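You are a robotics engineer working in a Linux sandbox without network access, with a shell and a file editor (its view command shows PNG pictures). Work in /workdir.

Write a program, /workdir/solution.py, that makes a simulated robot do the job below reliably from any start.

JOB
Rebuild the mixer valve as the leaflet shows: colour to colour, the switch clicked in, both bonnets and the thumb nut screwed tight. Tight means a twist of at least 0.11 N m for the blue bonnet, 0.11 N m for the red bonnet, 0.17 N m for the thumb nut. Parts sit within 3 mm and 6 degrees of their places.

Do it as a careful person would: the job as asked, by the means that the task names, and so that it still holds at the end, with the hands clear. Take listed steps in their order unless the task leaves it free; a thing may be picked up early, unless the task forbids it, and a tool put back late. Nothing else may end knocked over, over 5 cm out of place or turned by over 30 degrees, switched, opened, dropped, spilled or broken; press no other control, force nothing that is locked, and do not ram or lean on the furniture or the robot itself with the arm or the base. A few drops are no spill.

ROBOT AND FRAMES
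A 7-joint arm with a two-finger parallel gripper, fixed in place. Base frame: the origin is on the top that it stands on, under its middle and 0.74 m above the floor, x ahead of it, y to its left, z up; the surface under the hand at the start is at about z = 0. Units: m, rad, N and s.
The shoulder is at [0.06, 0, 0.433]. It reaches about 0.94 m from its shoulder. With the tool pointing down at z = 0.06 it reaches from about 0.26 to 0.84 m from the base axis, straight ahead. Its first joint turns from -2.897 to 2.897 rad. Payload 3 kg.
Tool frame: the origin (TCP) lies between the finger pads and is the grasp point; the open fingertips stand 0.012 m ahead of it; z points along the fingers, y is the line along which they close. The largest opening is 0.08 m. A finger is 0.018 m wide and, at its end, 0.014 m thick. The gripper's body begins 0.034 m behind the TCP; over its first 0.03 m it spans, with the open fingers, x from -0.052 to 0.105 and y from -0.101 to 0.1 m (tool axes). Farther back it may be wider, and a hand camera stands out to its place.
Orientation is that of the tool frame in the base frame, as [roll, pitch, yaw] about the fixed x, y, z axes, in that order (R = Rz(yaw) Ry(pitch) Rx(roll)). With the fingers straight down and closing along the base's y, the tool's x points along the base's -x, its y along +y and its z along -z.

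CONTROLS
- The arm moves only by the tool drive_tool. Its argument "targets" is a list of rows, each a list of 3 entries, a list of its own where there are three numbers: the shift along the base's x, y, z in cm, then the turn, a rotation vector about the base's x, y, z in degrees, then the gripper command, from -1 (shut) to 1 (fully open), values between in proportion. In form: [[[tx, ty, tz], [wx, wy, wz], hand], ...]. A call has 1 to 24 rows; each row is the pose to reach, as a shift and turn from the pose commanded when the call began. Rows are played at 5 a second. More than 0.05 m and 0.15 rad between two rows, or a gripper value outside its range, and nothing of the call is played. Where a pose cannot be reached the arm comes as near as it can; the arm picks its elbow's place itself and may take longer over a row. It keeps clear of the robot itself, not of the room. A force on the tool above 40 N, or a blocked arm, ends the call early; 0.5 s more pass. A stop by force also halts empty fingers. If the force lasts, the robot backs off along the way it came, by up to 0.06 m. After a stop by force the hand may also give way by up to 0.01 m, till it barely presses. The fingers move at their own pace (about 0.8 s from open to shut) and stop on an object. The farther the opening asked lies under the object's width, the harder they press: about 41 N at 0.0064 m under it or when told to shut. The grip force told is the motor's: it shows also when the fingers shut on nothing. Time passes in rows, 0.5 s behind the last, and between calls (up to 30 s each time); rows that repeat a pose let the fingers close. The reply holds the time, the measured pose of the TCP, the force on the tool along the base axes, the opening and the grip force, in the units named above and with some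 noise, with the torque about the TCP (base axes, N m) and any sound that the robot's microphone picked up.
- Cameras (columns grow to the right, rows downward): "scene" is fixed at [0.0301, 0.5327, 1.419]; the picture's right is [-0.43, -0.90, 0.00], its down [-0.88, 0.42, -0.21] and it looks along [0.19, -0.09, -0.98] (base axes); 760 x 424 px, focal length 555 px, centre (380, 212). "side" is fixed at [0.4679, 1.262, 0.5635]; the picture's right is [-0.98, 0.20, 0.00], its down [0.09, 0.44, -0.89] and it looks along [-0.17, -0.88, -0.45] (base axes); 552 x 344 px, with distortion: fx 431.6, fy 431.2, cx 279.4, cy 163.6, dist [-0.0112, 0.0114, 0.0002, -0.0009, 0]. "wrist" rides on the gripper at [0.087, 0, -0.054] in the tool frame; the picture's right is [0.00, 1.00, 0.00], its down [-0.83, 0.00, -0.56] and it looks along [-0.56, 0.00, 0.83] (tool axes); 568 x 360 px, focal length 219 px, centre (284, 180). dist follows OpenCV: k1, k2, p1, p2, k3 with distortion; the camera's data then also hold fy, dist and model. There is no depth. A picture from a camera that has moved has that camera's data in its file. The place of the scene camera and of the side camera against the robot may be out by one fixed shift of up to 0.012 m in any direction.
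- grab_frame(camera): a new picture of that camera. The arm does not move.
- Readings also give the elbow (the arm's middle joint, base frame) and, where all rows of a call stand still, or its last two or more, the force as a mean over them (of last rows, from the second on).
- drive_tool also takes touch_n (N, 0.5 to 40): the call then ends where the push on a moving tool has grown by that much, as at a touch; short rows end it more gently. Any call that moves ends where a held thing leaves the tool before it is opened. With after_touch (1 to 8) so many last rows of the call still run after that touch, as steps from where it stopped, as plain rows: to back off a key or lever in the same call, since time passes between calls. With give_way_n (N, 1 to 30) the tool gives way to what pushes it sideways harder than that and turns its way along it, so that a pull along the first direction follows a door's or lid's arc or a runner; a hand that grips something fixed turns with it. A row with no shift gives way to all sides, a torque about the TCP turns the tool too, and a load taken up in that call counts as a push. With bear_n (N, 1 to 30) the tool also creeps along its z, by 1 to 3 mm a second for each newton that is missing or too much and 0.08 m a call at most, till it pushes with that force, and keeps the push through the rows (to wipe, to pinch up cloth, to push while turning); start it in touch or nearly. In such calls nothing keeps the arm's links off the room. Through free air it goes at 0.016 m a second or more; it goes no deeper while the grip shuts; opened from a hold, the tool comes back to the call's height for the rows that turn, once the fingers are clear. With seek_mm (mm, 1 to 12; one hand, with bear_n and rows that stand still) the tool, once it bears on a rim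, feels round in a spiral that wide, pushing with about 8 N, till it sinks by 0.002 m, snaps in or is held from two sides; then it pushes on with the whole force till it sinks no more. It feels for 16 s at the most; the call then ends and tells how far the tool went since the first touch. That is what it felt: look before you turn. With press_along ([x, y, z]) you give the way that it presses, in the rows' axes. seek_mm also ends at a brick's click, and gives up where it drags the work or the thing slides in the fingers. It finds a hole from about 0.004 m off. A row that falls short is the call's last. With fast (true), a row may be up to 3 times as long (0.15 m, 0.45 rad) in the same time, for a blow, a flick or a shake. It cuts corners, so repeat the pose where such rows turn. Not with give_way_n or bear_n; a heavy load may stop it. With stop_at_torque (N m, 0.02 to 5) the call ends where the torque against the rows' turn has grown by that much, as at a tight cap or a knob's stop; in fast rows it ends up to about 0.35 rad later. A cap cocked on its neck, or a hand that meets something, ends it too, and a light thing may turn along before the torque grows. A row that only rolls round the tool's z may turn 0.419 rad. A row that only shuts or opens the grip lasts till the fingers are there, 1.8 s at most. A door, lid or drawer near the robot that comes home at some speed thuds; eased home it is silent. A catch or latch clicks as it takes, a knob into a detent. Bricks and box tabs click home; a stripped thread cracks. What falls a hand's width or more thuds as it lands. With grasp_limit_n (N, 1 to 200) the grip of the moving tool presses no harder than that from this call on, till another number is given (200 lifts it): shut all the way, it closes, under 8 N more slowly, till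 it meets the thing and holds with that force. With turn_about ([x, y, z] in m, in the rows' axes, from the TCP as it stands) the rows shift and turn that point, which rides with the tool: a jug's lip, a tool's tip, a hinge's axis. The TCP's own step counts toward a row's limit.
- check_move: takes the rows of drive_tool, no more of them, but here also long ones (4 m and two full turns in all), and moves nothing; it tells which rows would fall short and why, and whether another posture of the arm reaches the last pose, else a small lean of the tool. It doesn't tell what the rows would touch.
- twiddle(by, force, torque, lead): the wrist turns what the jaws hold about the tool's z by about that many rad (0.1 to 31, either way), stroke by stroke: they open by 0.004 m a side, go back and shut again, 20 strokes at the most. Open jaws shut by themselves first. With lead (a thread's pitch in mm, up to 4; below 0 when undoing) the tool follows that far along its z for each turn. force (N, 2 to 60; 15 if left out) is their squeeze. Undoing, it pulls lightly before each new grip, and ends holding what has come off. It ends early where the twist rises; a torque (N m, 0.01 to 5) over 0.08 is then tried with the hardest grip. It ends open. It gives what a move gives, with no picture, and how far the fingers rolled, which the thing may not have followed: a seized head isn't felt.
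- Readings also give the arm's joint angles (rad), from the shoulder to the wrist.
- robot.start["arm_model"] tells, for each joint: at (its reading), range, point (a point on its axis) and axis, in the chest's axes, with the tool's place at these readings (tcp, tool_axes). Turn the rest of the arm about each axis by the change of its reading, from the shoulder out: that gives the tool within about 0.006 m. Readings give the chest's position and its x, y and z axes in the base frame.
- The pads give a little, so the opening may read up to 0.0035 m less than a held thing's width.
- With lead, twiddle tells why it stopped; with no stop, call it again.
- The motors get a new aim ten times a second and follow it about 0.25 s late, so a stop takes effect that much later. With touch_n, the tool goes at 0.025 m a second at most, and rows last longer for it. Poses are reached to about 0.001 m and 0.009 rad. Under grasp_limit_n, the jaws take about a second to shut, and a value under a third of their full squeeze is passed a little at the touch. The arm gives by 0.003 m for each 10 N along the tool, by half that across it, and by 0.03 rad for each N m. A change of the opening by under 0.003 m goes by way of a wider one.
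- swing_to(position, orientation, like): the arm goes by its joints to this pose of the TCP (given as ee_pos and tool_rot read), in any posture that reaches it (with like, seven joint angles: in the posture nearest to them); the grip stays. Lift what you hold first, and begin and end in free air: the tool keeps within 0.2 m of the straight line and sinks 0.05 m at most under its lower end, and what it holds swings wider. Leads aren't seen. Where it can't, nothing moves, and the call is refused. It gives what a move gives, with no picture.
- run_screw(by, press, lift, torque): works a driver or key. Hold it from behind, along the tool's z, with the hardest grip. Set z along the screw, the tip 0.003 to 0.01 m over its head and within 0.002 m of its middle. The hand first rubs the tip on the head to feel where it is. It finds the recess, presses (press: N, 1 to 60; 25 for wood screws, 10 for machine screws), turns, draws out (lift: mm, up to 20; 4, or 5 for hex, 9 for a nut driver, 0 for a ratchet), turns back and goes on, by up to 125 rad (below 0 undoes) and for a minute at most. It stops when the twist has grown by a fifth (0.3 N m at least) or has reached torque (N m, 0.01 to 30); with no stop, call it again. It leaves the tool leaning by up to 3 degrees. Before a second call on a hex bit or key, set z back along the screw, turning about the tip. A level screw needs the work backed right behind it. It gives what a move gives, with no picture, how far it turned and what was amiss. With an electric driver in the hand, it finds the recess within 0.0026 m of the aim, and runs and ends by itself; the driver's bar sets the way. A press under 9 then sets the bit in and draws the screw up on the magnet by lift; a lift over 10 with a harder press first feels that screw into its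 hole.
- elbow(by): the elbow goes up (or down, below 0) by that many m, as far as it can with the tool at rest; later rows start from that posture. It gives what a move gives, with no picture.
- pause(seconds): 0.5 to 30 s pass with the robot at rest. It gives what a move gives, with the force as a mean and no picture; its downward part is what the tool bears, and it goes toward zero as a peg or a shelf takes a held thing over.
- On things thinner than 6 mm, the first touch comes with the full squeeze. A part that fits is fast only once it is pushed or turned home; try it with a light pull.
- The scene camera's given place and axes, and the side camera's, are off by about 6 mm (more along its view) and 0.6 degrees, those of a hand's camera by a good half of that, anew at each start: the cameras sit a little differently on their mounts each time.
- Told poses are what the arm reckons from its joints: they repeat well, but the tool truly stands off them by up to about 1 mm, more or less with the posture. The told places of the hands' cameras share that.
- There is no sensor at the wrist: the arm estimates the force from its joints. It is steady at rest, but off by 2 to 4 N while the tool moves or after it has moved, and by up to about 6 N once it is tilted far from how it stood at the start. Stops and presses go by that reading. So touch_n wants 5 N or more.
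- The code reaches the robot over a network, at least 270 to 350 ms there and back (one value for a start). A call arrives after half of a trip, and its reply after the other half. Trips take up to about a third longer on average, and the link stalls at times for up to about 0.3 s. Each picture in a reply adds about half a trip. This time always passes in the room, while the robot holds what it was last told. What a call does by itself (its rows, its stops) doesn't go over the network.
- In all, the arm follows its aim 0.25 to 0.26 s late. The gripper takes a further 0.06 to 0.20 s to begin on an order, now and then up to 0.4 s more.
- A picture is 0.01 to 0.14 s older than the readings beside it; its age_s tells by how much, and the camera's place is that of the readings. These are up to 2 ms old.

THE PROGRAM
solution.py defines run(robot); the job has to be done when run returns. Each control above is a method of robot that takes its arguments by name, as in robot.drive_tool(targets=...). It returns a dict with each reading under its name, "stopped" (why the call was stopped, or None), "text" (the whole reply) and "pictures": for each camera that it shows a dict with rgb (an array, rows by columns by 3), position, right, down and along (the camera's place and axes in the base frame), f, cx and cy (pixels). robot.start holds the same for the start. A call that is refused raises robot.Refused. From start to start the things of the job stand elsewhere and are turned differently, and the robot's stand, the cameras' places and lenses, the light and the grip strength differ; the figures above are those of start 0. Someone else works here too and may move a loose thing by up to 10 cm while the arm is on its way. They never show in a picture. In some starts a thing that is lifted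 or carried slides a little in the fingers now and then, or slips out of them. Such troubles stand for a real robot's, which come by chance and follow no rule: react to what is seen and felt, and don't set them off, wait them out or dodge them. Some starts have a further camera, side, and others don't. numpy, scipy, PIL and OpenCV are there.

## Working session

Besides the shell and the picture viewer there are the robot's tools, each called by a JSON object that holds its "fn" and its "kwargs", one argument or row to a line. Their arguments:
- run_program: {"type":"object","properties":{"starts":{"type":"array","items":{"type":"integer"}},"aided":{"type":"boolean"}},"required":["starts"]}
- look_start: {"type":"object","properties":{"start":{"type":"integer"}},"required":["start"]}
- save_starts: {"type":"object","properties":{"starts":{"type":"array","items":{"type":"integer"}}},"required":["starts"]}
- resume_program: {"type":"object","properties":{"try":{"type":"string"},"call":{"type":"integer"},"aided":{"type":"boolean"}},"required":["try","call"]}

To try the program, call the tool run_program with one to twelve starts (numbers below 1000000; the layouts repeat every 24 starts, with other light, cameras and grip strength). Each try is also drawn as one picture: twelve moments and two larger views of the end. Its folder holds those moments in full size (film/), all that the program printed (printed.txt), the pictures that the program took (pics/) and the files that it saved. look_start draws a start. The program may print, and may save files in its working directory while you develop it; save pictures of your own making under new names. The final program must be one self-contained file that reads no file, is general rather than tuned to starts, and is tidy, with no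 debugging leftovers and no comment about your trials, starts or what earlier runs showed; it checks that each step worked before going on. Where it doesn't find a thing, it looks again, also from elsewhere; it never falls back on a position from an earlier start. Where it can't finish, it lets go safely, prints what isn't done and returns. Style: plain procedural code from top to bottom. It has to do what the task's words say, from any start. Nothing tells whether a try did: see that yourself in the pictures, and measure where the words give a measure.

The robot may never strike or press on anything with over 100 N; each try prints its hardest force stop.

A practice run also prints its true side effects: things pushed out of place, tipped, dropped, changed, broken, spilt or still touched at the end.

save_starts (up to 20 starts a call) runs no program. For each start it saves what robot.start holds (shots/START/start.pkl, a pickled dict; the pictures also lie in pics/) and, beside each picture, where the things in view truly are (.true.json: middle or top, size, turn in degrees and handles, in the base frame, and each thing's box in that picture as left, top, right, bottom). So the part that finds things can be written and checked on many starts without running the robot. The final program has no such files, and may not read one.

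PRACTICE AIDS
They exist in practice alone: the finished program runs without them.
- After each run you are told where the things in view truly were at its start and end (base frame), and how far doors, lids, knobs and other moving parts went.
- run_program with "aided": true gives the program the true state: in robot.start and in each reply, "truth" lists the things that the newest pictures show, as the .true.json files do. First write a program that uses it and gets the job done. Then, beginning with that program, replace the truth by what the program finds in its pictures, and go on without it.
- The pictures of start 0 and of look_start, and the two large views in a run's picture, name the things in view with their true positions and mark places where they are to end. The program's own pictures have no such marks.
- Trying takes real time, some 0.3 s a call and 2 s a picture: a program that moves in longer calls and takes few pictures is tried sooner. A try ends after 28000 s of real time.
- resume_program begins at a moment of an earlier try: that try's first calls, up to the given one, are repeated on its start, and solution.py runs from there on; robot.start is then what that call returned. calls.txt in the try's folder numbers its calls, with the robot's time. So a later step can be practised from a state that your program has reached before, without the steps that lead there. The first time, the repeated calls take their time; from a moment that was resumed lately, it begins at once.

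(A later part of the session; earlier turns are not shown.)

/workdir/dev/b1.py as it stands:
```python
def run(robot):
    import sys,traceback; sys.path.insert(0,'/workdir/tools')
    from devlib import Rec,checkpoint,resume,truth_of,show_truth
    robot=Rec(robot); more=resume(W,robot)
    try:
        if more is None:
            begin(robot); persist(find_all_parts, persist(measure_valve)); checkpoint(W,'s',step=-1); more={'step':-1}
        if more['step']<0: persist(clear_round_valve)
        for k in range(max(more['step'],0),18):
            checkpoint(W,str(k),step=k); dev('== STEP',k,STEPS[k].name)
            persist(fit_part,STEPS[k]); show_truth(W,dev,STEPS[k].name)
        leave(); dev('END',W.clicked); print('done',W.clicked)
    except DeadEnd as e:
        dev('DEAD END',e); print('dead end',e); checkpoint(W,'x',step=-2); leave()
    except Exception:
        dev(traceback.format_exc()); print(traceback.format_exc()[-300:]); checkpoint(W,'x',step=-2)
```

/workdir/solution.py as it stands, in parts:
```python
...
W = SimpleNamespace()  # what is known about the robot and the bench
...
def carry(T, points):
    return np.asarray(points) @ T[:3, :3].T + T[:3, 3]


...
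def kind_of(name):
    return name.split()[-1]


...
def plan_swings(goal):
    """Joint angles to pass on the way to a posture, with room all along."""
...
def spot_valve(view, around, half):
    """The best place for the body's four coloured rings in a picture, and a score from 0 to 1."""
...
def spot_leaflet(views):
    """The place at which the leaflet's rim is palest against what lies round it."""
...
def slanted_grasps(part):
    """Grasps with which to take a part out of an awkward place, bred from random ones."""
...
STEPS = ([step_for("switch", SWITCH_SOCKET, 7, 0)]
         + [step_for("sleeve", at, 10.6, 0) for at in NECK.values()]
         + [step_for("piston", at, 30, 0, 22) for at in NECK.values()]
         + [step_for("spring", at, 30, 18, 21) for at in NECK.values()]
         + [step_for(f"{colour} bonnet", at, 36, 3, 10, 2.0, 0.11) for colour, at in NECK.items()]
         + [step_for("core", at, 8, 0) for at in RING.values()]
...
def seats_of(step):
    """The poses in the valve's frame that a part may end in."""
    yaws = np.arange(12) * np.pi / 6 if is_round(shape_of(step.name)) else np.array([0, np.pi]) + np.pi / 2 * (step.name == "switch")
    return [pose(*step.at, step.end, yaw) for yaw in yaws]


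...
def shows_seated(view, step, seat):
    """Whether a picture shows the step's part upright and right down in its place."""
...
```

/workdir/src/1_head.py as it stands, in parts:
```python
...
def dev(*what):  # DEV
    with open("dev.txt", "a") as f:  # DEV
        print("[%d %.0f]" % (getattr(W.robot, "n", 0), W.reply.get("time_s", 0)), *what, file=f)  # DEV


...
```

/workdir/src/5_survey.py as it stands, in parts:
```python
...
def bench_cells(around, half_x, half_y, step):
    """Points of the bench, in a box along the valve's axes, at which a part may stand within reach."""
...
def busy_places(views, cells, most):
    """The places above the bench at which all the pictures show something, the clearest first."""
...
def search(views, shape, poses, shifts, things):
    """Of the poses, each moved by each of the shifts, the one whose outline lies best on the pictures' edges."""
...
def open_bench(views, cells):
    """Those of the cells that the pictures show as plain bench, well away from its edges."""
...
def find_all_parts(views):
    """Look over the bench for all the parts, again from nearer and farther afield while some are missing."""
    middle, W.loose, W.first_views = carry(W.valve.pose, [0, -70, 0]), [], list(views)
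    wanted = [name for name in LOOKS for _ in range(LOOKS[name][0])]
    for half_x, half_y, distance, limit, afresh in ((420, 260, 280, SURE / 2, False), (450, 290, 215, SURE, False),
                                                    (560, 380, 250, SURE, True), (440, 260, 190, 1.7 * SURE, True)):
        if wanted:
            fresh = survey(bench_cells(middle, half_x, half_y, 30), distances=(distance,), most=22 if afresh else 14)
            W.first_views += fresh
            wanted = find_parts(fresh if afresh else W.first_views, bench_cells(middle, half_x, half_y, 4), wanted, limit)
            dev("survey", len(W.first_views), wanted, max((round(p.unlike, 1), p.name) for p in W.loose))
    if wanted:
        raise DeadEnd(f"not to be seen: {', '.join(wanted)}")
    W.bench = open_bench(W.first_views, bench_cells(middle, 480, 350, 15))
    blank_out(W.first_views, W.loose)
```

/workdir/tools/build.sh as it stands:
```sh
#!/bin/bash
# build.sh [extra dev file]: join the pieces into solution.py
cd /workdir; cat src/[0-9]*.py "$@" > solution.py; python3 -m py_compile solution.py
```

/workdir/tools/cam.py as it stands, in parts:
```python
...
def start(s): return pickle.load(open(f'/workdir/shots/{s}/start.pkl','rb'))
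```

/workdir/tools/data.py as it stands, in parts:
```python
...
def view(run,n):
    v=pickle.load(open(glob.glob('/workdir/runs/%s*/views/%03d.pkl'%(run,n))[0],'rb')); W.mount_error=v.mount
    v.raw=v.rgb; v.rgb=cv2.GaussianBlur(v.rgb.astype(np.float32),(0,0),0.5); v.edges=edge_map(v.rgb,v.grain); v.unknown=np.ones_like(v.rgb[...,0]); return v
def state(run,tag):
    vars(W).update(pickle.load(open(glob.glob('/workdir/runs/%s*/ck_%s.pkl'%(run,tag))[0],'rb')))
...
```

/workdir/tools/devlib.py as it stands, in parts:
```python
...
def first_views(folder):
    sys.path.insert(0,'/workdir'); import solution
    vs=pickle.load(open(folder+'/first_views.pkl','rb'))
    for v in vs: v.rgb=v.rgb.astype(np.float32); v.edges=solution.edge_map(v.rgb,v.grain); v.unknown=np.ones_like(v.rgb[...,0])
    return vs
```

```bash
cd /workdir; sed -i 's/(440, 260, 190, 1.7 \* SURE, True)/(440, 260, 190, 2.5 * SURE, True)/' src/5_survey.py; tools/build.sh dev/b1.py; cat > tmp/t45.py <<'EOF'
import sys; sys.path.insert(0,'/workdir/tools')
from data import *
import solution,resource,tracemalloc
solution.dev=lambda *a:None
state('033_start66','s'); print(resource.getrusage(0).ru_maxrss//1024)
tracemalloc.start()
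def pk(tag,t): print(tag,tracemalloc.get_traced_memory()[1]>>20,'MB %.1fs'%(time.time()-t)); tracemalloc.reset_peak()
p=[q for q in W.loose if q.name=='red bonnet'][0]
t=time.time(); g=slanted_grasps(p); pk('slanted',t)
t=time.time(); c=bench_cells(carry(W.valve.pose,[0,-70,0]),560,380,4); pk('cells',t)
t=time.time(); plan_swings(g[0].joints); pk('swings',t)
import devlib; vs=devlib.first_views('runs/033_start66')
tracemalloc.reset_peak(); print(tracemalloc.get_traced_memory()[0]>>20)
t=time.time(); open_bench(vs,bench_cells(carry(W.valve.pose,[0,-70,0]),480,350,15)); pk('open',t)
t=time.time(); spot_valve(vs[0],(400,0),750); pk('spot',t)
t=time.time(); spot_leaflet(vs[:2]); pk('leaflet',t)
t=time.time(); busy_places(vs,c,90); pk('busy',t)
EOF
python3 tmp/t45.py
```

```text
92
slanted 185 MB 7.4s
cells 10 MB 0.1s
swings 59 MB 0.9s
76
open 87 MB 0.4s
spot 133 MB 0.2s
leaflet 84 MB 0.3s
busy 89 MB 2.7s
```

{"fn": "run_program", "kwargs": {
  "starts": [70,66,73,74,75,76,77,78,79,80],
  "aided": true
}}

```text
start 70: the program ran to its end; ended at 1296 s after 534 calls; force stops 0; side effects: none; picture: runs/034_start70/film.png
truly, at the start (base frame, m): ceramic sleeve middle [0.648, 0.182, 0.015], turned -160.0 degrees; white piston middle [0.761, 0.177, 0.009], turned 151.0 degrees; flow spring middle [0.706, 0.174, 0.009], turned 149.0 degrees; steel core middle [0.753, 0.047, 0.015], turned 163.0 degrees; brass tube middle [0.832, 0.018, 0.019], turned -158.0 degrees; blue coil middle [0.56, 0.089, 0.016], turned -165.0 degrees; ceramic sleeve middle [0.438, 0.08, 0.015], turned 171.0 degrees; white piston middle [0.374, 0.162, 0.009], turned 152.0 degrees; flow spring middle [0.315, 0.233, 0.009], turned -157.0 degrees; steel core middle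 [0.248, 0.126, 0.015], turned 176.0 degrees; brass tube middle [0.167, 0.046, 0.019], turned -174.0 degrees; red coil middle [0.468, -0.074, 0.016], turned 172.0 degrees; steel yoke middle [0.656, -0.122, 0.009], turned 178.0 degrees; cola tile middle [0.244, -0.081, 0.014], turned -176.0 degrees; blue bonnet middle [0.636, -0.018, 0.02], turned 158.0 degrees; red bonnet middle [0.362, 0.074, 0.02], turned 151.0 degrees
truly, at the end (base frame, m): ceramic sleeve middle [0.517, 0.072, 0.105], turned -160.0 degrees; white piston middle [0.517, 0.072, 0.099], turned -148.0 degrees; flow spring middle [0.517, 0.073, 0.117], turned 89.0 degrees; steel core middle [0.48, -0.028, 0.105], turned 103.0 degrees; brass tube middle [0.481, -0.029, 0.117], turned 144.0 degrees; blue coil middle [0.519, -0.029, 0.114], turned -167.0 degrees; ceramic sleeve middle [0.483, 0.031, 0.105], turned 85.0 degrees; white piston middle [0.484, 0.03, 0.099], turned 150.0 degrees; flow spring middle [0.483, 0.031, 0.117], turned 175.0 degrees; steel core middle [0.52, -0.028, 0.105], turned -180.0 degrees; brass tube middle [0.519, -0.028, 0.117], turned -83.0 degrees; red coil middle [0.481, -0.028, 0.114], turned 172.0 degrees; steel yoke middle [0.501, -0.028, 0.126], turned -180.0 degrees; cola tile middle [0.501, 0.105, 0.104], turned 0.0 degrees; blue bonnet middle [0.517, 0.072, 0.113], turned -167.0 degrees; red bonnet middle [0.483, 0.03, 0.113], turned 124.0 degrees
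done True

start 66: the program ran to its end; ended at 1302 s after 538 calls; force stops 1, the hardest at 40 N; side effects: none; picture: runs/034_start66/film.png
truly, at the start (base frame, m): ceramic sleeve middle [0.395, 0.459, 0.015], turned -165.0 degrees; white piston middle [0.407, 0.53, 0.009], turned -127.0 degrees; flow spring middle [0.564, 0.65, 0.009], turned -142.0 degrees; steel core middle [0.468, 0.568, 0.015], turned -168.0 degrees; brass tube middle [0.589, 0.449, 0.019], turned -137.0 degrees; blue coil middle [0.603, 0.338, 0.016], turned -152.0 degrees; ceramic sleeve middle [0.343, 0.326, 0.015], turned -116.0 degrees; white piston middle [0.207, 0.269, 0.009], turned -173.0 degrees; flow spring middle [0.203, 0.197, 0.009], turned -115.0 degrees; steel core middle [0.29, 0.361, 0.015], turned -114.0 degrees; brass tube middle [0.251, 0.249, 0.019], turned -147.0 degrees; red coil middle [0.422, 0.235, 0.016], turned -158.0 degrees; steel yoke middle [0.669, 0.47, 0.009], turned -150.0 degrees; cola tile middle [0.356, 0.105, 0.014], turned -99.0 degrees; blue bonnet middle [0.499, 0.43, 0.02], turned -156.0 degrees; red bonnet middle [0.314, 0.259, 0.02], turned -117.0 degrees
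truly, at the end (base frame, m): ceramic sleeve middle [0.421, 0.382, 0.105], turned 149.0 degrees; white piston middle [0.426, 0.327, 0.099], turned -112.0 degrees; flow spring middle [0.421, 0.381, 0.117], turned -128.0 degrees; steel core middle [0.494, 0.312, 0.105], turned 151.0 degrees; brass tube middle [0.493, 0.312, 0.117], turned 177.0 degrees; blue coil middle [0.493, 0.312, 0.114], turned -137.0 degrees; ceramic sleeve middle [0.426, 0.327, 0.105], turned -152.0 degrees; white piston middle [0.421, 0.381, 0.099], turned -151.0 degrees; flow spring middle [0.426, 0.327, 0.117], turned -171.0 degrees; steel core middle [0.466, 0.285, 0.105], turned -129.0 degrees; brass tube middle [0.466, 0.285, 0.117], turned -165.0 degrees; red coil middle [0.466, 0.285, 0.114], turned -174.0 degrees; steel yoke middle [0.48, 0.299, 0.126], turned -135.0 degrees; cola tile middle [0.386, 0.392, 0.104], turned 44.0 degrees; blue bonnet middle [0.421, 0.381, 0.113], turned -141.0 degrees; red bonnet middle [0.426, 0.327, 0.113], turned -95.0 degrees
Trouble: the spring slipped out of the fingers
done True

start 73: the program ran to its end; ended at 1249 s after 504 calls; force stops 0; side effects: none; picture: runs/034_start73/film.png
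truly, at the start (base frame, m): ceramic sleeve middle [0.675, -0.418, 0.015], turned 167.0 degrees; white piston middle [0.731, -0.357, 0.009], turned 116.0 degrees; flow spring middle [0.692, -0.363, 0.009], turned 175.0 degrees; steel core middle [0.652, -0.448, 0.015], turned 115.0 degrees; brass tube middle [0.809, -0.401, 0.019], turned 124.0 degrees; blue coil middle [0.455, -0.446, 0.016], turned 162.0 degrees; ceramic sleeve middle [0.58, -0.139, 0.015], turned 106.0 degrees; white piston middle [0.325, -0.152, 0.009], turned 108.0 degrees; flow spring middle [0.264, -0.048, 0.009], turned 169.0 degrees; steel core middle [0.336, -0.068, 0.015], turned 124.0 degrees; brass tube middle [0.423, -0.089, 0.019], turned 102.0 degrees; red coil middle [0.464, -0.193, 0.016], turned 162.0 degrees; steel yoke middle [0.607, -0.492, 0.009], turned 117.0 degrees; cola tile middle [0.193, -0.072, 0.014], turned 109.0 degrees; blue bonnet middle [0.654, -0.254, 0.02], turned 99.0 degrees; red bonnet middle [0.381, -0.175, 0.02], turned 104.0 degrees
truly, at the end (base frame, m): ceramic sleeve middle [0.523, -0.28, 0.105], turned -148.0 degrees; white piston middle [0.523, -0.28, 0.099], turned 163.0 degrees; flow spring middle [0.469, -0.285, 0.117], turned 129.0 degrees; steel core middle [0.454, -0.351, 0.105], turned -135.0 degrees; brass tube middle [0.453, -0.351, 0.117], turned -127.0 degrees; blue coil middle [0.454, -0.351, 0.114], turned 58.0 degrees; ceramic sleeve middle [0.469, -0.285, 0.105], turned 91.0 degrees; flow spring middle [0.522, -0.279, 0.117], turned 155.0 degrees; steel core middle [0.427, -0.324, 0.105], turned 81.0 degrees; brass tube middle [0.426, -0.325, 0.117], turned 87.0 degrees; red coil middle [0.427, -0.325, 0.114], turned 178.0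 degrees; steel yoke middle [0.44, -0.338, 0.126], turned 135.0 degrees; cola tile middle [0.534, -0.244, 0.104], turned -45.0 degrees; blue bonnet middle [0.523, -0.279, 0.113], turned 91.0 degrees; red bonnet middle [0.469, -0.285, 0.113], turned -146.0 degrees; thumb nut middle [0.44, -0.338, 0.142], turned -135.0 degrees
done True

start 74: the program ran to its end; ended at 1314 s after 544 calls; force stops 0; side effects: none; picture: runs/034_start74/film.png
truly, at the start (base frame, m): ceramic sleeve middle [0.678, 0.286, 0.015], turned 156.0 degrees; white piston middle [0.669, 0.249, 0.009], turned -141.0 degrees; flow spring middle [0.715, 0.267, 0.009], turned 156.0 degrees; steel core middle [0.606, 0.325, 0.015], turned 142.0 degrees; brass tube middle [0.795, 0.257, 0.019], turned -168.0 degrees; blue coil middle [0.649, 0.134, 0.016], turned -163.0 degrees; ceramic sleeve middle [0.295, 0.164, 0.015], turned -168.0 degrees; white piston middle [0.203, 0.187, 0.009], turned -161.0 degrees; flow spring middle [0.146, 0.286, 0.009], turned -153.0 degrees; steel core middle [0.307, 0.219, 0.015], turned -157.0 degrees; brass tube middle [0.203, 0.236, 0.019], turned -151.0 degrees; red coil middle [0.447, 0.189, 0.016], turned 164.0 degrees; steel yoke middle [0.756, 0.122, 0.009], turned 169.0 degrees; cola tile middle [0.298, 0.019, 0.014], turned 149.0 degrees; blue bonnet middle [0.594, 0.267, 0.02], turned -165.0 degrees; red bonnet middle [0.487, 0.338, 0.02], turned -173.0 degrees
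truly, at the end (base frame, m): ceramic sleeve middle [0.483, 0.18, 0.105], turned -173.0 degrees; white piston middle [0.484, 0.18, 0.099], turned -113.0 degrees; steel core middle [0.481, 0.122, 0.105], turned 42.0 degrees; brass tube middle [0.481, 0.122, 0.117], turned 102.0 degrees; blue coil middle [0.521, 0.122, 0.114], turned -73.0 degrees; ceramic sleeve middle [0.518, 0.222, 0.105], turned 163.0 degrees; white piston middle [0.517, 0.223, 0.099], turned 140.0 degrees; flow spring middle [0.484, 0.18, 0.117], turned 178.0 degrees; steel core middle [0.519, 0.122, 0.105], turned 162.0 degrees; brass tube middle [0.52, 0.122, 0.117], turned 177.0 degrees; red coil middle [0.481, 0.122, 0.114], turned 104.0 degrees; steel yoke middle [0.501, 0.123, 0.126], turned -180.0 degrees; cola tile middle [0.501, 0.255, 0.104], turned 0.0 degrees; blue bonnet middle [0.517, 0.222, 0.113], turned 169.0 degrees; red bonnet middle [0.483, 0.18, 0.113], turned -47.0 degrees; thumb nut middle [0.5, 0.122, 0.142], turned 37.0 degrees
Trouble: the red coil is no longer where it was
done True

start 75: the program ran to its end; ended at 1253 s after 533 calls; force stops 0; side effects: none; picture: runs/034_start75/film.png
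truly, at the start (base frame, m): ceramic sleeve middle [0.692, 0.142, 0.015], turned -146.0 degrees; white piston middle [0.648, 0.164, 0.009], turned -172.0 degrees; flow spring middle [0.812, 0.093, 0.009], turned -143.0 degrees; steel core middle [0.714, 0.234, 0.015], turned 166.0 degrees; brass tube middle [0.738, 0.049, 0.019], turned 172.0 degrees; blue coil middle [0.69, -0.001, 0.016], turned 177.0 degrees; ceramic sleeve middle [0.432, 0.188, 0.015], turned 160.0 degrees; white piston middle [0.288, 0.141, 0.009], turned -171.0 degrees; flow spring middle [0.205, 0.248, 0.009], turned 153.0 degrees; steel core middle [0.313, -0.003, 0.015], turned -158.0 degrees; brass tube middle [0.176, 0.062, 0.019], turned -144.0 degrees; red coil middle [0.41, 0.137, 0.016], turned -150.0 degrees; steel yoke middle [0.747, -0.081, 0.009], turned 169.0 degrees; cola tile middle [0.275, -0.043, 0.014], turned 150.0 degrees; blue bonnet middle [0.652, 0.085, 0.02], turned -165.0 degrees; red bonnet middle [0.318, 0.094, 0.02], turned 149.0 degrees
truly, at the end (base frame, m): ceramic sleeve middle [0.517, 0.122, 0.105], turned -118.0 degrees; white piston middle [0.484, 0.08, 0.099], turned 157.0 degrees; flow spring middle [0.517, 0.122, 0.117], turned -112.0 degrees; steel core middle [0.48, 0.022, 0.105], turned -102.0 degrees; brass tube middle [0.481, 0.022, 0.117], turned 109.0 degrees; blue coil middle [0.52, 0.022, 0.114], turned 147.0 degrees; ceramic sleeve middle [0.484, 0.08, 0.105], turned 70.0 degrees; white piston middle [0.518, 0.122, 0.099], turned 97.0 degrees; flow spring middle [0.483, 0.08, 0.117], turned 92.0 degrees; steel core middle [0.519, 0.022, 0.105], turned 171.0 degrees; brass tube middle [0.52, 0.022, 0.117], turned -84.0 degrees; red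 coil middle [0.481, 0.022, 0.114], turned -90.0 degrees; steel yoke middle [0.5, 0.022, 0.126], turned 180.0 degrees; cola tile middle [0.501, 0.154, 0.104], turned 0.0 degrees; blue bonnet middle [0.517, 0.122, 0.113], turned -161.0 degrees; red bonnet middle [0.483, 0.08, 0.113], turned 155.0 degrees
done True

start 76: the program ran to its end; ended at 1260 s after 525 calls; force stops 0; side effects: none; picture: runs/034_start76/film.png
truly, at the start (base frame, m): ceramic sleeve middle [0.506, 0.17, 0.015], turned -179.0 degrees; white piston middle [0.614, 0.341, 0.009], turned 171.0 degrees; flow spring middle [0.744, 0.283, 0.009], turned 163.0 degrees; steel core middle [0.555, 0.25, 0.015], turned -146.0 degrees; brass tube middle [0.707, 0.335, 0.019], turned -160.0 degrees; blue coil middle [0.525, 0.091, 0.016], turned 148.0 degrees; ceramic sleeve middle [0.312, 0.323, 0.015], turned -173.0 degrees; white piston middle [0.232, 0.257, 0.009], turned 168.0 degrees; flow spring middle [0.077, 0.317, 0.009], turned 158.0 degrees; steel core middle [0.158, 0.068, 0.015], turned 161.0 degrees; brass tube middle [0.216, 0.297, 0.019], turned 178.0 degrees; red coil middle [0.319, 0.207, 0.016], turned 172.0 degrees; steel yoke middle [0.659, 0.123, 0.009], turned -157.0 degrees; cola tile middle [0.215, 0.215, 0.014], turned -157.0 degrees; blue bonnet middle [0.458, 0.298, 0.02], turned 146.0 degrees; red bonnet middle [0.359, 0.295, 0.02], turned -170.0 degrees
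truly, at the end (base frame, m): ceramic sleeve middle [0.384, 0.18, 0.105], turned -149.0 degrees; white piston middle [0.383, 0.18, 0.099], turned 173.0 degrees; flow spring middle [0.417, 0.222, 0.117], turned 163.0 degrees; steel core middle [0.381, 0.122, 0.105], turned -176.0 degrees; brass tube middle [0.419, 0.123, 0.117], turned -100.0 degrees; blue coil middle [0.419, 0.123, 0.114], turned 118.0 degrees; ceramic sleeve middle [0.417, 0.223, 0.105], turned -172.0 degrees; white piston middle [0.417, 0.222, 0.099], turned 107.0 degrees; flow spring middle [0.383, 0.181, 0.117], turned 39.0 degrees; steel core middle [0.42, 0.123, 0.105], turned 164.0 degrees; brass tube middle [0.381, 0.123, 0.117], turned 117.0 degrees; red coil middle [0.381, 0.123, 0.114], turned 82.0 degrees; steel yoke middle [0.401, 0.122, 0.126], turned 180.0 degrees; cola tile middle [0.401, 0.255, 0.104], turned 0.0 degrees; blue bonnet middle [0.417, 0.222, 0.113], turned 152.0 degrees; red bonnet middle [0.383, 0.18, 0.113], turned 133.0 degrees
done True

start 77: the program ran to its end; ended at 1365 s after 567 calls; force stops 0; side effects: none; picture: runs/034_start77/film.png
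truly, at the start (base frame, m): ceramic sleeve middle [0.529, -0.308, 0.015], turned 105.0 degrees; white piston middle [0.529, -0.361, 0.009], turned 116.0 degrees; flow spring middle [0.585, -0.357, 0.009], turned 117.0 degrees; steel core middle [0.546, -0.44, 0.015], turned 149.0 degrees; brass tube middle [0.464, -0.53, 0.019], turned 154.0 degrees; blue coil middle [0.43, -0.373, 0.016], turned 139.0 degrees; ceramic sleeve middle [0.393, -0.234, 0.015], turned 170.0 degrees; white piston middle [0.319, -0.103, 0.009], turned 100.0 degrees; flow spring middle [0.197, -0.158, 0.009], turned 163.0 degrees; steel core middle [0.219, -0.119, 0.015], turned 148.0 degrees; brass tube middle [0.197, -0.049, 0.019], turned 133.0 degrees; red coil middle [0.284, -0.315, 0.016], turned 143.0 degrees; steel yoke middle [0.518, -0.519, 0.009], turned 142.0 degrees; cola tile middle [0.073, -0.266, 0.014], turned 101.0 degrees; blue bonnet middle [0.401, -0.446, 0.02], turned 168.0 degrees; red bonnet middle [0.31, -0.248, 0.02], turned 156.0 degrees
truly, at the end (base frame, m): ceramic sleeve middle [0.363, -0.32, 0.105], turned 60.0 degrees; white piston middle [0.363, -0.32, 0.099], turned 131.0 degrees; flow spring middle [0.362, -0.32, 0.117], turned 74.0 degrees; steel core middle [0.32, -0.36, 0.105], turned 74.0 degrees; brass tube middle [0.32, -0.36, 0.117], turned -131.0 degrees; blue coil middle [0.347, -0.388, 0.114], turned 124.0 degrees; ceramic sleeve middle [0.416, -0.314, 0.105], turned 124.0 degrees; white piston middle [0.416, -0.315, 0.099], turned 55.0 degrees; flow spring middle [0.416, -0.315, 0.117], turned -91.0 degrees; steel core middle [0.348, -0.387, 0.105], turned 165.0 degrees; brass tube middle [0.348, -0.387, 0.117], turned 179.0 degrees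; red coil middle [0.32, -0.359, 0.114], turned -141.0 degrees; steel yoke middle [0.334, -0.374, 0.126], turned 135.0 degrees; cola tile middle [0.428, -0.279, 0.104], turned -45.0 degrees; blue bonnet middle [0.416, -0.315, 0.113], turned -171.0 degrees; red bonnet middle [0.363, -0.32, 0.113], turned 123.0 degrees
Trouble: the red bonnet is no longer where it was
done True

start 78: the program ran to its end; ended at 1251 s after 526 calls; force stops 0; side effects: none; picture: runs/034_start78/film.png
truly, at the start (base frame, m): ceramic sleeve middle [0.549, 0.202, 0.015], turned -153.0 degrees; white piston middle [0.624, 0.017, 0.009], turned 173.0 degrees; flow spring middle [0.698, 0.149, 0.009], turned 170.0 degrees; steel core middle [0.7, 0.092, 0.015], turned -154.0 degrees; brass tube middle [0.768, 0.038, 0.019], turned 173.0 degrees; blue coil middle [0.608, -0.045, 0.016], turned -156.0 degrees; ceramic sleeve middle [0.325, 0.168, 0.015], turned -146.0 degrees; white piston middle [0.347, 0.096, 0.009], turned -156.0 degrees; flow spring middle [0.304, 0.205, 0.009], turned -172.0 degrees; steel core middle [0.382, 0.124, 0.015], turned 166.0 degrees; brass tube middle [0.316, -0.022, 0.019], turned 164.0 degrees; red coil middle [0.409, 0.026, 0.016], turned -148.0 degrees; steel yoke middle [0.763, -0.015, 0.009], turned 158.0 degrees; cola tile middle [0.17, -0.059, 0.014], turned -158.0 degrees; blue bonnet middle [0.559, 0.143, 0.02], turned -179.0 degrees; red bonnet middle [0.428, 0.105, 0.02], turned -169.0 degrees
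truly, at the end (base frame, m): ceramic sleeve middle [0.483, 0.03, 0.105], turned 177.0 degrees; white piston middle [0.483, 0.03, 0.099], turned -157.0 degrees; flow spring middle [0.483, 0.03, 0.117], turned 109.0 degrees; steel core middle [0.481, -0.028, 0.105], turned 116.0 degrees; brass tube middle [0.481, -0.028, 0.117], turned 113.0 degrees; blue coil middle [0.521, -0.028, 0.114], turned -155.0 degrees; ceramic sleeve middle [0.517, 0.072, 0.105], turned 154.0 degrees; white piston middle [0.517, 0.072, 0.099], turned 168.0 degrees; flow spring middle [0.518, 0.072, 0.117], turned -172.0 degrees; steel core middle [0.52, -0.028, 0.105], turned 168.0 degrees; brass tube middle [0.521, -0.028, 0.117], turned 134.0 degrees; red coil middle [0.481, -0.028, 0.114], turned -118.0 degrees; steel yoke middle [0.5, -0.028, 0.126], turned -180.0 degrees; cola tile middle [0.5, 0.105, 0.104], turned 0.0 degrees; blue bonnet middle [0.517, 0.072, 0.113], turned -174.0 degrees; red bonnet middle [0.483, 0.03, 0.113], turned 134.0 degrees
Trouble: the red bonnet is no longer where it was
done True

start 79: the program ran to its end; ended at 1162 s after 462 calls; force stops 0; side effects: none; picture: runs/034_start79/film.png
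truly, at the start (base frame, m): ceramic sleeve middle [0.644, 0.248, 0.015], turned 176.0 degrees; white piston middle [0.701, 0.252, 0.009], turned 145.0 degrees; flow spring middle [0.78, 0.2, 0.009], turned 180.0 degrees; steel core middle [0.649, 0.155, 0.015], turned 158.0 degrees; brass tube middle [0.795, 0.095, 0.019], turned 178.0 degrees; blue coil middle [0.719, 0.012, 0.016], turned -173.0 degrees; ceramic sleeve middle [0.479, 0.12, 0.015], turned 145.0 degrees; white piston middle [0.425, 0.283, 0.009], turned 153.0 degrees; flow spring middle [0.263, 0.226, 0.009], turned -174.0 degrees; steel core middle [0.45, 0.232, 0.015], turned -157.0 degrees; brass tube middle [0.338, 0.209, 0.019], turned 171.0 degrees; red coil middle [0.389, 0.04, 0.016], turned 162.0 degrees; steel yoke middle [0.77, -0.052, 0.009], turned 175.0 degrees; cola tile middle [0.362, 0.126, 0.014], turned -178.0 degrees; blue bonnet middle [0.735, 0.19, 0.02], turned 151.0 degrees; red bonnet middle [0.525, 0.276, 0.02], turned -171.0 degrees
truly, at the end (base frame, m): ceramic sleeve middle [0.567, 0.172, 0.105], turned 176.0 degrees; white piston middle [0.567, 0.172, 0.099], turned 175.0 degrees; flow spring middle [0.567, 0.172, 0.117], turned 120.0 degrees; steel core middle [0.569, 0.072, 0.105], turned 158.0 degrees; brass tube middle [0.569, 0.072, 0.117], turned -121.0 degrees; blue coil middle [0.569, 0.072, 0.114], turned -173.0 degrees; white piston middle [0.534, 0.13, 0.099], turned 123.0 degrees; flow spring middle [0.534, 0.13, 0.117], turned 124.0 degrees; steel core middle [0.53, 0.072, 0.105], turned 177.0 degrees; brass tube middle [0.53, 0.072, 0.117], turned 141.0 degrees; red coil middle [0.53, 0.072, 0.114], turned -108.0 degrees; steel yoke middle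 [0.551, 0.073, 0.126], turned 180.0 degrees; cola tile middle [0.55, 0.205, 0.104], turned 0.0 degrees; blue bonnet middle [0.567, 0.172, 0.113], turned 126.0 degrees; red bonnet middle [0.533, 0.13, 0.113], turned -46.0 degrees; thumb nut middle [0.55, 0.072, 0.142], turned -139.0 degrees
done True

start 80: the program ran to its end; ended at 1276 s after 525 calls; force stops 0; side effects: none; picture: runs/034_start80/film.png
truly, at the start (base frame, m): ceramic sleeve middle [0.514, 0.206, 0.015], turned 169.0 degrees; white piston middle [0.747, 0.102, 0.009], turned -168.0 degrees; flow spring middle [0.699, 0.098, 0.009], turned -153.0 degrees; steel core middle [0.6, 0.05, 0.015], turned 164.0 degrees; brass tube middle [0.772, 0.062, 0.019], turned -164.0 degrees; blue coil middle [0.612, -0.034, 0.016], turned -171.0 degrees; ceramic sleeve middle [0.355, 0.151, 0.015], turned 157.0 degrees; white piston middle [0.357, 0.031, 0.009], turned 145.0 degrees; flow spring middle [0.27, 0.128, 0.009], turned -172.0 degrees; steel core middle [0.404, 0.139, 0.015], turned -175.0 degrees; brass tube middle [0.284, 0.175, 0.019], turned 168.0 degrees; red coil middle [0.43, 0.036, 0.016], turned 177.0 degrees; steel yoke middle [0.755, -0.002, 0.009], turned 159.0 degrees; cola tile middle [0.209, -0.062, 0.014], turned 153.0 degrees; blue bonnet middle [0.564, 0.105, 0.02], turned 160.0 degrees; red bonnet middle [0.462, 0.152, 0.02], turned 163.0 degrees
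truly, at the end (base frame, m): ceramic sleeve middle [0.483, 0.031, 0.105], turned 169.0 degrees; white piston middle [0.484, 0.03, 0.099], turned 131.0 degrees; flow spring middle [0.483, 0.031, 0.117], turned 148.0 degrees; steel core middle [0.481, -0.028, 0.105], turned 14.0 degrees; brass tube middle [0.521, -0.028, 0.117], turned 135.0 degrees; blue coil middle [0.521, -0.028, 0.114], turned -171.0 degrees; ceramic sleeve middle [0.517, 0.072, 0.105], turned 127.0 degrees; flow spring middle [0.517, 0.072, 0.117], turned -112.0 degrees; steel core middle [0.52, -0.028, 0.105], turned 95.0 degrees; brass tube middle [0.481, -0.028, 0.117], turned 138.0 degrees; red coil middle [0.481, -0.028, 0.114], turned 87.0 degrees; steel yoke middle [0.501, -0.027, 0.126], turned 180.0 degrees; cola tile middle [0.5, 0.105, 0.104], turned 0.0 degrees; blue bonnet middle [0.517, 0.072, 0.113], turned -165.0 degrees; red bonnet middle [0.483, 0.03, 0.113], turned -72.0 degrees; thumb nut middle [0.5, -0.028, 0.142], turned 96.0 degrees
done True
```

```bash
cd /workdir; grep -n "  ! " runs/034_start66/dev.txt | grep -v "changed by as much\|twist at the wrist\|torque grew" | cut -c1-200; grep -n -B12 -A12 "40 N\|above 40\|exceed" runs/034_start66/dev.txt | cut -c1-200 | head -60; python3 tools/stats.py 033 034
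```

```text
47:[107 236]     ! snap 
64:[124 267]     ! None stopped in row 4: it sank and bears again, or is held from t
116:[183 363]     ! None stopped in row 1: the force on the tool passed its limit at 
120:[185 365]     ! None stopped in row 3: the held thing left the tool; the commande
143:[230 452]     ! None stopped in row 4: it sank and bears again, or is held from t
251:[376 846]     ! None stopped in row 4: it sank and bears again, or is held from t
370:[531 1292]     ! None stopped in row 4: it sank and bears again, or is held from t
switch n=20 seeks 2 touch 2.1..7.0 | seat z -1.1..1.9 tilt 6.2 xy 0.4 match [0.48 0.56] | hand [0.04 0.3  0.93] [0.4  0.48]
sleeve n=40 seeks 12 touch -1.2..10.7 | seat z -2.5..0.6 tilt 7.7 xy 0.5 match [0.58 0.69] | hand [0.07 0.23 0.67] [0.52 0.59]
piston n=40 seeks 0 touch -1.1..1.4 | seat z -3.2..0.5 tilt 1.4 xy 0.2 match [0.  0.8] | hand [0.02 0.32 0.59] [0.35 0.49]
spring n=40 seeks 5 touch -1.5..8.4 | seat z -1.9..0.6 tilt 4.7 xy 0.5 match [0.46 0.69] | hand [0.03 0.47 0.64] [0.39 0.57]
bonnet n=40 seeks 7 touch -1.9..10.2 | seat z -3.8..2.5 tilt 6.1 xy 1.3 match [0.45 0.56] | hand [0.13 0.44 1.02] [0.34 0.49]
core   n=40 seeks 16 touch -1.3..9.3 | seat z -2.9..0.3 tilt 6.5 xy 0.5 match [0.55 0.68] | hand [0.03 0.37 0.58] [0.45 0.61]
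tube   n=40 seeks 1 touch -1.5..21.0 | seat z -4.0..1.3 tilt 8.8 xy 1.4 match [0.5  0.61] | hand [0.04 0.28 1.01] [0.36 0.48]
coil   n=40 seeks 0 touch -1.2..-0.2 | seat z -1.7..0.0 tilt 2.8 xy 1.1 match [0.55 0.67] | hand [0.12 0.41 0.7 ] [0.4  0.54]
yoke   n=20 seeks 2 touch -0.9..16.2 | seat z -1.9..-0.1 tilt 1.5 xy 1.4 match [0.59 0.67] | hand [0.36 0.52 0.36] [0.46 0.69]
nut    n=20 seeks 0 touch -1.8..-0.7 | seat z -1.4..-0.6 tilt 4.1 xy 0.5 match [0.67 0.77] | hand [0.06 0.26 0.44] [0.53 0.61]
tile   n=20 seeks 9 touch -1.1..8.3 | seat z -1.4..0.6 tilt 5.3 xy 1.1 match [0.49 0.81] | hand [0.11 0.3  1.14] [0.47 0.68]
```

```bash
cd /workdir; sed -n 104,142p runs/034_start66/dev.txt | cut -c1-220; grep -B8 -A3 "seat piston.*match 0\.[0-3]" runs/03[34]*/dev.txt | cut -c1-150 | head -40
```

```text
[168 335]   carry [ 85.  85.  85.  85.  85.  85.  85.  85. 115. 125. 135. 135. 155. 157. 157. 157.]
[169 341]   carried [0.31 0.18 0.41] [-0.14  0.    0.12 -0.   -0.13  0.01  0.09]
[170 341]   in hand [ 0.    0.07 -0.05] match 0.59 foot [ 0.15  0.16 20.67] axis [0.04 0.  ]
[170 341]   valve [ 0.04 -0.06 -0.21 -0.21] match 0.61
[172 345]   lower piston False [-0.67  0.11 22.46] [0.3 1.3 1.2]
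[175 348]   valve [ 0.25  0.31 -0.22 -0.2 ] match 0.63
[175 348]   seat piston [ 0.03  0.09 -0.47 -0.43  0.25 -0.  ] match 0.94
[176 350]   truth [(array([ 16.1, -57.7,   8.9]), 0), (array([ -16.3, -100.2,    8.9]), 0)]
[176 350] == STEP 5 spring
[176 350] restage spring [(6.4, 7.2, array([ 0.87,  0.43,  0.05,  2.73, -0.02,  0.43, -3.09]), array([-0.27, -0.33, -0.9 ]), array([0., 0., 1.]))]
[179 356]   there spring [ 0.56 -0.1  -0.01] match 0.63 doubt 13.4
[182 361]   between [ 0.07  0.91 -0.47] z -0.07 match 0.46
[183 363]     ! None stopped in row 1: the force on the tool passed its limit at 
[183 363]   shut 11.2 32.4 [0.6 0.1 0.1]
[184 363]   in hand [0. 0. 0.] match 0.00 foot [ 5.21 -0.   16.38] axis [-43.18   0.  ]
[184 363]   carry [76. 76. 76. 67. 67. 67. 67. 67. 67. 56.]
[185 365]     ! None stopped in row 3: the held thing left the tool; the commande
[185 365]   slip at [ 262.74 -125.05  -80.71] after 2.0 s
[185 365] TROUBLE the spring slipped out of the fingers
[202 392]   found [('spring', array([203.43, 199.34,  -0.09]), array([0., 0., 1.]), 5.6)] knocked [] missing [] [(5.6, 'spring', array([203., 199.,  -0.]), array([0., 0., 1.])), (73.0, 'spring', array([105., 208.,   6.])
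[202 392] restage spring [(6.5, 6.3, array([ 0.87,  0.43,  0.05,  2.73, -0.02,  0.43, -3.09]), array([-0.27, -0.33, -0.9 ]), array([0., 0., 1.]))]
[206 405]   there spring [2.47 2.48 0.  ] match 0.54 doubt 30.2
[209 409]   between [-0.2   0.72  0.43] z -0.02 match 0.39
[210 411]   shut 10.9 31.7 [1.4 0.8 1.6]
[211 411]   in hand [0. 0. 0.] match 0.00 foot [ 4.9  -0.   17.17] axis [-42.95   0.  ]
[211 411]   carry [77. 77. 77. 77. 77. 77. 77. 77. 77. 77. 77. 77. 88. 88. 88. 56.]
[212 417]   carried [ 0.34 -0.91 -0.51] [ 0.11  0.   -0.09 -0.01  0.1   0.02 -0.08]
[214 421]   down False [-0.26  0.01 -0.14] [-1.6  1.6  4.7]
[220 429]   there spring [-1.84  2.06 -0.  ] match 0.70 doubt 6.1
[223 434]   between [ 0.58 -0.67  0.06] z -0.01 match 0.64
[224 436]   shut 10.9 31.8 [1.2 1.5 0.7]
[225 436]   in hand [ 0.1  -0.24  0.  ] match 0.52 foot [ 0.57 -0.24 22.15] axis [ 0.53 -0.  ]
[225 436]   plans [(3, 1.1, -4.7), (2, 1.1, -4.7), (1, 1.1, -4.9), (0, 1.1, -5.2)]
[225 436]   carry [ 87.  87.  87.  87.  87.  87.  87.  87.  97. 117. 137. 147. 157. 158. 158. 158.]
[226 442]   carried [ 0.05  0.41 -0.57] [-0.11  0.    0.09 -0.   -0.11  0.    0.08]
[227 442]   in hand [ 0.   -0.   -0.33] match 0.56 foot [ 0.57 -0.24 21.82] axis [ 0.53 -0.  ]
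[227 442]   valve [ 0.23  0.1  -0.02 -0.2 ] match 0.63
[229 446]     ! None stopped in row 8: the force on the tool changed by as much a
[229 446]   lower spring True [ 0.75  0.03 29.29] [0.6 1.  1.1]
runs/033_start67/dev.txt-[163 345]   in hand [ 0.09  0.34 -0.  ] match 0.32 foot [ 0.02  0.34 21.21] axis [ 0.02 -0.  ]
runs/033_start67/dev.txt-[163 345]   plans [(9, 1.2, -4.4), (8, 1.2, -4.4), (7, 1.2, -4.4), (10, 1.2, -4.5)]
runs/033_start67/dev.txt-[163 345]   carry [ 86.  86.  86.  86.  86.  86. 136. 136. 146. 156. 157. 157. 157.]
runs/033_start67/dev.txt-[164 350]   carried [-0.39  0.02 -0.02] [-0.    0.   -0.   -0.   -0.01  0.01  0.01]
runs/033_start67/dev.txt-[165 350]   in hand [-0.   -0.07 -0.  ] match 0.61 foot [ 0.02  0.27 21.21] axis [ 0.02 -0.  ]
runs/033_start67/dev.txt-[165 350]   valve [ 0.24 -0.04 -0.09  0.01] match 0.68
runs/033_start67/dev.txt-[167 355]   lower piston False [ 0.25  0.16 21.94] [0.7 1.  1.4]
runs/033_start67/dev.txt-[170 358]   valve [ 0.46 -0.09 -0.04 -0.08] match 0.68
runs/033_start67/dev.txt:[170 358]   seat piston [-0.2  -0.02 -2.66  0.11 -0.91 -0.  ] match 0.00
runs/033_start67/dev.txt-[173 362]   valve [-0.01 -0.18 -0.01 -0.01] match 0.78
runs/033_start67/dev.txt-[173 362]   seat piston [-0.1  -0.21 -0.45  1.33 -0.64  0.  ] match 0.77
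runs/033_start67/dev.txt-[174 364]   truth [(array([ 17.9, -56.9,   8.8]), 0), (array([ -16.8, -100. ,    8.8]), 0)]
--
runs/033_start68/dev.txt-[189 372]   in hand [ 0.42 -0.22 -0.  ] match 0.59 foot [ 0.52 -0.22 20.67] axis [0.14 0.  ]
runs/033_start68/dev.txt-[189 372]   plans [(2, 0.7, -6.7), (3, 0.7, -6.7), (4, 0.7, -6.8), (5, 0.7, -7.0)]
runs/033_start68/dev.txt-[189 372]   carry [ 85.  85.  85.  85.  85.  85.  85.  85.  85. 125. 135. 145. 155. 157. 157. 157.]
runs/033_start68/dev.txt-[190 378]   carried [-0.05 -0.11  0.04] [ 0.24  0.01 -0.2  -0.    0.2   0.01 -0.14]
runs/033_start68/dev.txt-[191 378]   in hand [ 0.01 -0.05 -0.1 ] match 0.61 foot [ 0.53 -0.27 20.57] axis [0.14 0.  ]
runs/033_start68/dev.txt-[191 378]   valve [-0.14 -0.09 -0.14  0.02] match 0.68
runs/033_start68/dev.txt-[193 382]   lower piston False [ 0.39  0.77 22.73] [-1.4  0.6 -0.7]
runs/033_start68/dev.txt-[196 385]   valve [0.02 0.08 0.05 0.01] match 0.68
runs/033_start68/dev.txt:[196 385]   seat piston [ 0.17  0.13 -2.79 -0.62  0.76 -0.  ] match 0.00
runs/033_start68/dev.txt-[199 389]   valve [ 0.57  0.37 -0.   -0.2 ] match 0.78
runs/033_start68/dev.txt-[199 389]   seat piston [ 0.05  0.16 -0.7  -1.01  0.28  0.  ] match 0.68
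runs/033_start68/dev.txt-[200 391]   truth [(array([ -16.6, -100.4,    8.8]), 0), (array([ 17.3, -58.3,   8.8]), 0)]
--
runs/033_start71/dev.txt-[172 338]   in hand [-0.02 -0.23 -0.  ] match 0.25 foot [-0.01 -0.23 21.17] axis [-0.16  0.  ]
runs/033_start71/dev.txt-[172 338]   plans [(3, 1.2, -4.7), (4, 1.2, -4.7), (5, 1.2, -4.7), (6, 1.2, -4.7)]
runs/033_start71/dev.txt-[172 338]   carry [ 86.  86.  86.  86.  96. 106. 106. 146. 156. 157. 157. 157.]
runs/033_start71/dev.txt-[173 343]   carried [ 0.23  0.08 -0.  ] [ 0.19  0.01 -0.16 -0.    0.16  0.01 -0.11]
runs/033_start71/dev.txt-[174 343]   in hand [0.01 0.04 0.12] match 0.51 foot [-0.01 -0.19 21.29] axis [-0.16  0.  ]
runs/033_start71/dev.txt-[174 343]   valve [-0.13  0.41 -0.13  0.1 ] match 0.59
runs/033_start71/dev.txt-[176 347]   lower piston False [-0.4   0.36 21.74] [-2.3 -0.7 -1.7]
runs/033_start71/dev.txt-[179 350]   valve [-0.31  0.38 -0.12 -0.04] match 0.62
runs/033_start71/dev.txt:[179 350]   seat piston [-0.03  0.01 -0.28 -0.06 -0.16 -0.  ] match 0.29
runs/033_start71/dev.txt-[182 354]   valve [ 0.22  0.02 -0.1   0.09] match 0.69
runs/033_start71/dev.txt-[182 354]   seat piston [ 0.2   0.37  1.37  2.27  2.   -0.  ] match 0.81
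runs/033_start71/dev.txt-[183 356]   truth [(array([-17.3, -99.5,   8.8]), 0), (array([ 16.7, -58.6,   8.8]), 0)]
--
runs/033_start72/dev.txt-[151 327]   in hand [ 0.15  0.18 -0.01] match 0.46 foot [ 0.55  0.18 21.31] axis [-0.1  0. ]
```

```bash
cd /workdir; python3 - <<'EOF'
import re,glob,numpy as np,collections
C=collections.Counter(); T=collections.defaultdict(list); H=collections.Counter()
for f in sorted(glob.glob('runs/02[67]*/dev.txt')+glob.glob('runs/03*/dev.txt')):
    cur=[]; tw=[]; turned=None
    for l in open(f):
        if '  seat ' in l: cur.append((l.split('seat ')[1].split(' [')[0],re.search(r'match (\S+)',l)[1],l.split('[')[2].split(']')[0].split()[2]))
        if ' ! ' in l: H[l.split(' ! ')[1].split(' stopped')[0].split(' the ')[0].strip()]+=1
        if '  twiddle ' in l: turned=float(re.search(r'turned (\S+)',l)[1]); stop='twist at' in l
        if '  twist ' in l: tw.append('True' in l)
        if ' truth ' in l:
            if len(cur)>1: print(f[5:16],cur) if len(cur)>2 or float(cur[-1][1])<0.6 else None
            if cur: C[len(cur)]+=1
            if turned: T[cur[0][0].split()[-1]].append((turned,stop,''.join('01'[t] for t in tw)))
            cur=[]; tw=[]; turned=None
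print(C,H)
for k,v in T.items(): print(k,np.percentile([t[0] for t in v],[0,5,50,95,100]),collections.Counter((t[1],t[2]) for t in v))
EOF
```

```text
033_start71 [('blue bonnet', '0.45', '-0.51'), ('blue bonnet', '0.54', '4.31'), ('blue bonnet', '0.52', '-0.54')]
Counter({1: 723, 2: 13, 3: 1}) Counter({'None': 1166, 'snap': 42})
bonnet [17.9 18.5 18.7 18.9 20.9] Counter({(True, '111'): 82, (True, '101'): 1, (True, '011'): 1})
nut [37.6   38.225 42.5   42.5   42.5  ] Counter({(False, '111'): 15, (True, '111'): 10, (True, '011'): 5, (False, '011'): 4, (True, '101'): 1, (True, '100'): 1, (False, '110'): 1, (False, '101'): 1})
```

```bash
cd /workdir; cat > tmp/t46.py <<'EOF'
import sys; sys.path.insert(0,'/workdir/tools')
from data import *
import solution,collections,os
log=[]; solution.dev=lambda *a:log.append(a)
R=collections.defaultdict(list); NEXT={1:3,2:4,3:5,4:6,5:7,6:8,9:11,10:12,11:13,12:14,14:15,15:16}
def darken(v,gain,noise):
    raw=v.raw.astype(np.float32)*gain+cv2.GaussianBlur(np.random.default_rng(0).normal(0,noise,v.raw.shape).astype(np.float32),(0,0),0.6)
    v.rgb=cv2.GaussianBlur(raw.clip(0,255),(0,0),0.5); v.grain=np.median(np.linalg.norm(v.rgb[:,2:]-v.rgb[:,:-2],axis=2))/2
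for f in sorted(glob.glob('runs/03[34]*/dev.txt')):
    run=f.split('/')[1]; k=None; done=set()
    for l in open(f):
        if '== STEP' in l: k=int(l.split('STEP')[1].split()[0])
        if '  seat ' in l and k not in done and os.path.exists('runs/%s/ck_%d.pkl'%(run,k)):
            done.add(k); n=int(l[1:].split()[0])
            for dark in (0,1):
                state(run,str(k)); v=view(run,n)
                if dark: darken(v,0.5,4)
                W.held=None
                for seat in seats_of(STEPS[k])[:1]: ok=shows_seated(v,STEPS[k],seat)
                R[kind_of(STEPS[k].name),'there',dark].append((float(log[-1][3].split()[1]),float(log[-2][2].split()[1]),log[-1][2][2]<4 and np.hypot(*log[-1][2][3:5])<15))
                if k in NEXT:
                    j=NEXT[k]; state(run,str(k+1)); shows_seated(v,STEPS[j],seats_of(STEPS[j])[0])
                    R[kind_of(STEPS[j].name),'absent',dark].append((float(log[-1][3].split()[1]),float(log[-2][2].split()[1]),log[-1][2][2]<4 and np.hypot(*log[-1][2][3:5])<15))
for k,v in sorted(R.items()):
    v=np.array(v); m=v[:,0]*v[:,2]; print('%-7s%-7s%d'%k,len(v),np.percentile(m,[0,5,50,95,100]),'ratio',np.percentile(m/v[:,1],[0,5,50,95,100]))
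EOF
python3 tmp/t46.py
```

```text
bonnet absent 0 40 [0.24 0.27 0.33 0.4  0.42] ratio [0.39 0.42 0.54 0.64 0.65]
bonnet absent 1 40 [0.2  0.21 0.25 0.31 0.33] ratio [0.36 0.38 0.46 0.58 0.65]
bonnet there  0 40 [0.45 0.5  0.56 0.67 0.69] ratio [0.76 0.8  0.91 1.05 1.07]
bonnet there  1 40 [0.31 0.35 0.43 0.5  0.54] ratio [0.57 0.74 0.83 0.93 0.98]
coil   absent 0 40 [0.18 0.22 0.31 0.38 0.39] ratio [0.3  0.37 0.5  0.68 0.72]
coil   absent 1 40 [0.15 0.18 0.25 0.31 0.32] ratio [0.28 0.33 0.47 0.58 0.6 ]
coil   there  0 40 [0.54 0.58 0.68 0.77 0.81] ratio [0.95 1.01 1.13 1.26 1.35]
coil   there  1 40 [0.39 0.43 0.56 0.69 0.75] ratio [0.79 0.86 1.08 1.26 1.34]
core   there  0 40 [0.55 0.56 0.65 0.81 0.84] ratio [0.87 0.94 1.15 1.48 1.51]
core   there  1 40 [0.35 0.44 0.55 0.69 0.73] ratio [0.73 0.86 1.08 1.43 1.45]
nut    absent 0 20 [0.23 0.26 0.34 0.4  0.4 ] ratio [0.43 0.48 0.59 0.66 0.68]
nut    absent 1 20 [0.14 0.22 0.25 0.33 0.33] ratio [0.29 0.42 0.48 0.59 0.65]
nut    there  0 20 [0.66 0.72 0.77 0.82 0.83] ratio [1.   1.09 1.22 1.33 1.44]
nut    there  1 20 [0.61 0.63 0.69 0.73 0.75] ratio [1.   1.11 1.24 1.34 1.42]
piston absent 0 40 [0.   0.   0.   0.94 0.95] ratio [0.   0.   0.   1.63 1.81]
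piston absent 1 40 [0.   0.   0.   0.89 0.93] ratio [0.   0.   0.   1.82 2.07]
piston there  0 40 [0.   0.24 0.8  0.97 0.98] ratio [0.   0.38 1.33 1.68 1.7 ]
piston there  1 40 [0.   0.   0.78 0.91 0.91] ratio [0.   0.   1.4  1.84 2.02]
sleeve there  0 40 [0.58 0.61 0.68 0.78 0.79] ratio [0.92 0.97 1.14 1.27 1.31]
sleeve there  1 40 [0.46 0.48 0.58 0.66 0.74] ratio [0.89 0.92 1.16 1.34 1.35]
spring absent 0 40 [0.25 0.3  0.39 0.48 0.5 ] ratio [0.4  0.52 0.63 0.79 0.83]
spring absent 1 40 [0.2  0.23 0.32 0.4  0.42] ratio [0.35 0.4  0.59 0.77 0.82]
spring there  0 40 [0.48 0.5  0.69 0.79 0.8 ] ratio [0.78 0.84 1.09 1.26 1.38]
spring there  1 40 [0.34 0.35 0.6  0.73 0.75] ratio [0.65 0.7  1.15 1.38 1.44]
switch there  0 20 [0.48 0.48 0.56 0.6  0.6 ] ratio [0.82 0.83 0.87 1.02 1.09]
switch there  1 20 [0.36 0.38 0.44 0.53 0.55] ratio [0.72 0.74 0.86 1.   1.08]
tile   there  0 20 [0.49 0.7  0.8  0.86 0.88] ratio [0.98 1.3  1.47 1.56 1.59]
tile   there  1 20 [0.36 0.57 0.67 0.78 0.79] ratio [0.95 1.3  1.49 1.62 1.64]
tube   absent 0 40 [0.15 0.17 0.29 0.37 0.39] ratio [0.25 0.29 0.49 0.66 0.7 ]
tube   absent 1 40 [0.13 0.14 0.23 0.29 0.31] ratio [0.25 0.27 0.44 0.58 0.64]
tube   there  0 40 [0.5  0.53 0.61 0.71 0.72] ratio [0.85 0.91 1.02 1.12 1.21]
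tube   there  1 40 [0.35 0.43 0.52 0.59 0.6 ] ratio [0.71 0.81 0.95 1.08 1.26]
yoke   absent 0 20 [0.18 0.2  0.23 0.31 0.33] ratio [0.29 0.32 0.37 0.55 0.57]
yoke   absent 1 20 [0.12 0.15 0.17 0.21 0.21] ratio [0.24 0.27 0.34 0.44 0.47]
yoke   there  0 20 [0.59 0.59 0.67 0.74 0.77] ratio [1.03 1.05 1.17 1.28 1.31]
yoke   there  1 20 [0.43 0.46 0.59 0.64 0.67] ratio [0.9  0.97 1.11 1.25 1.26]
```

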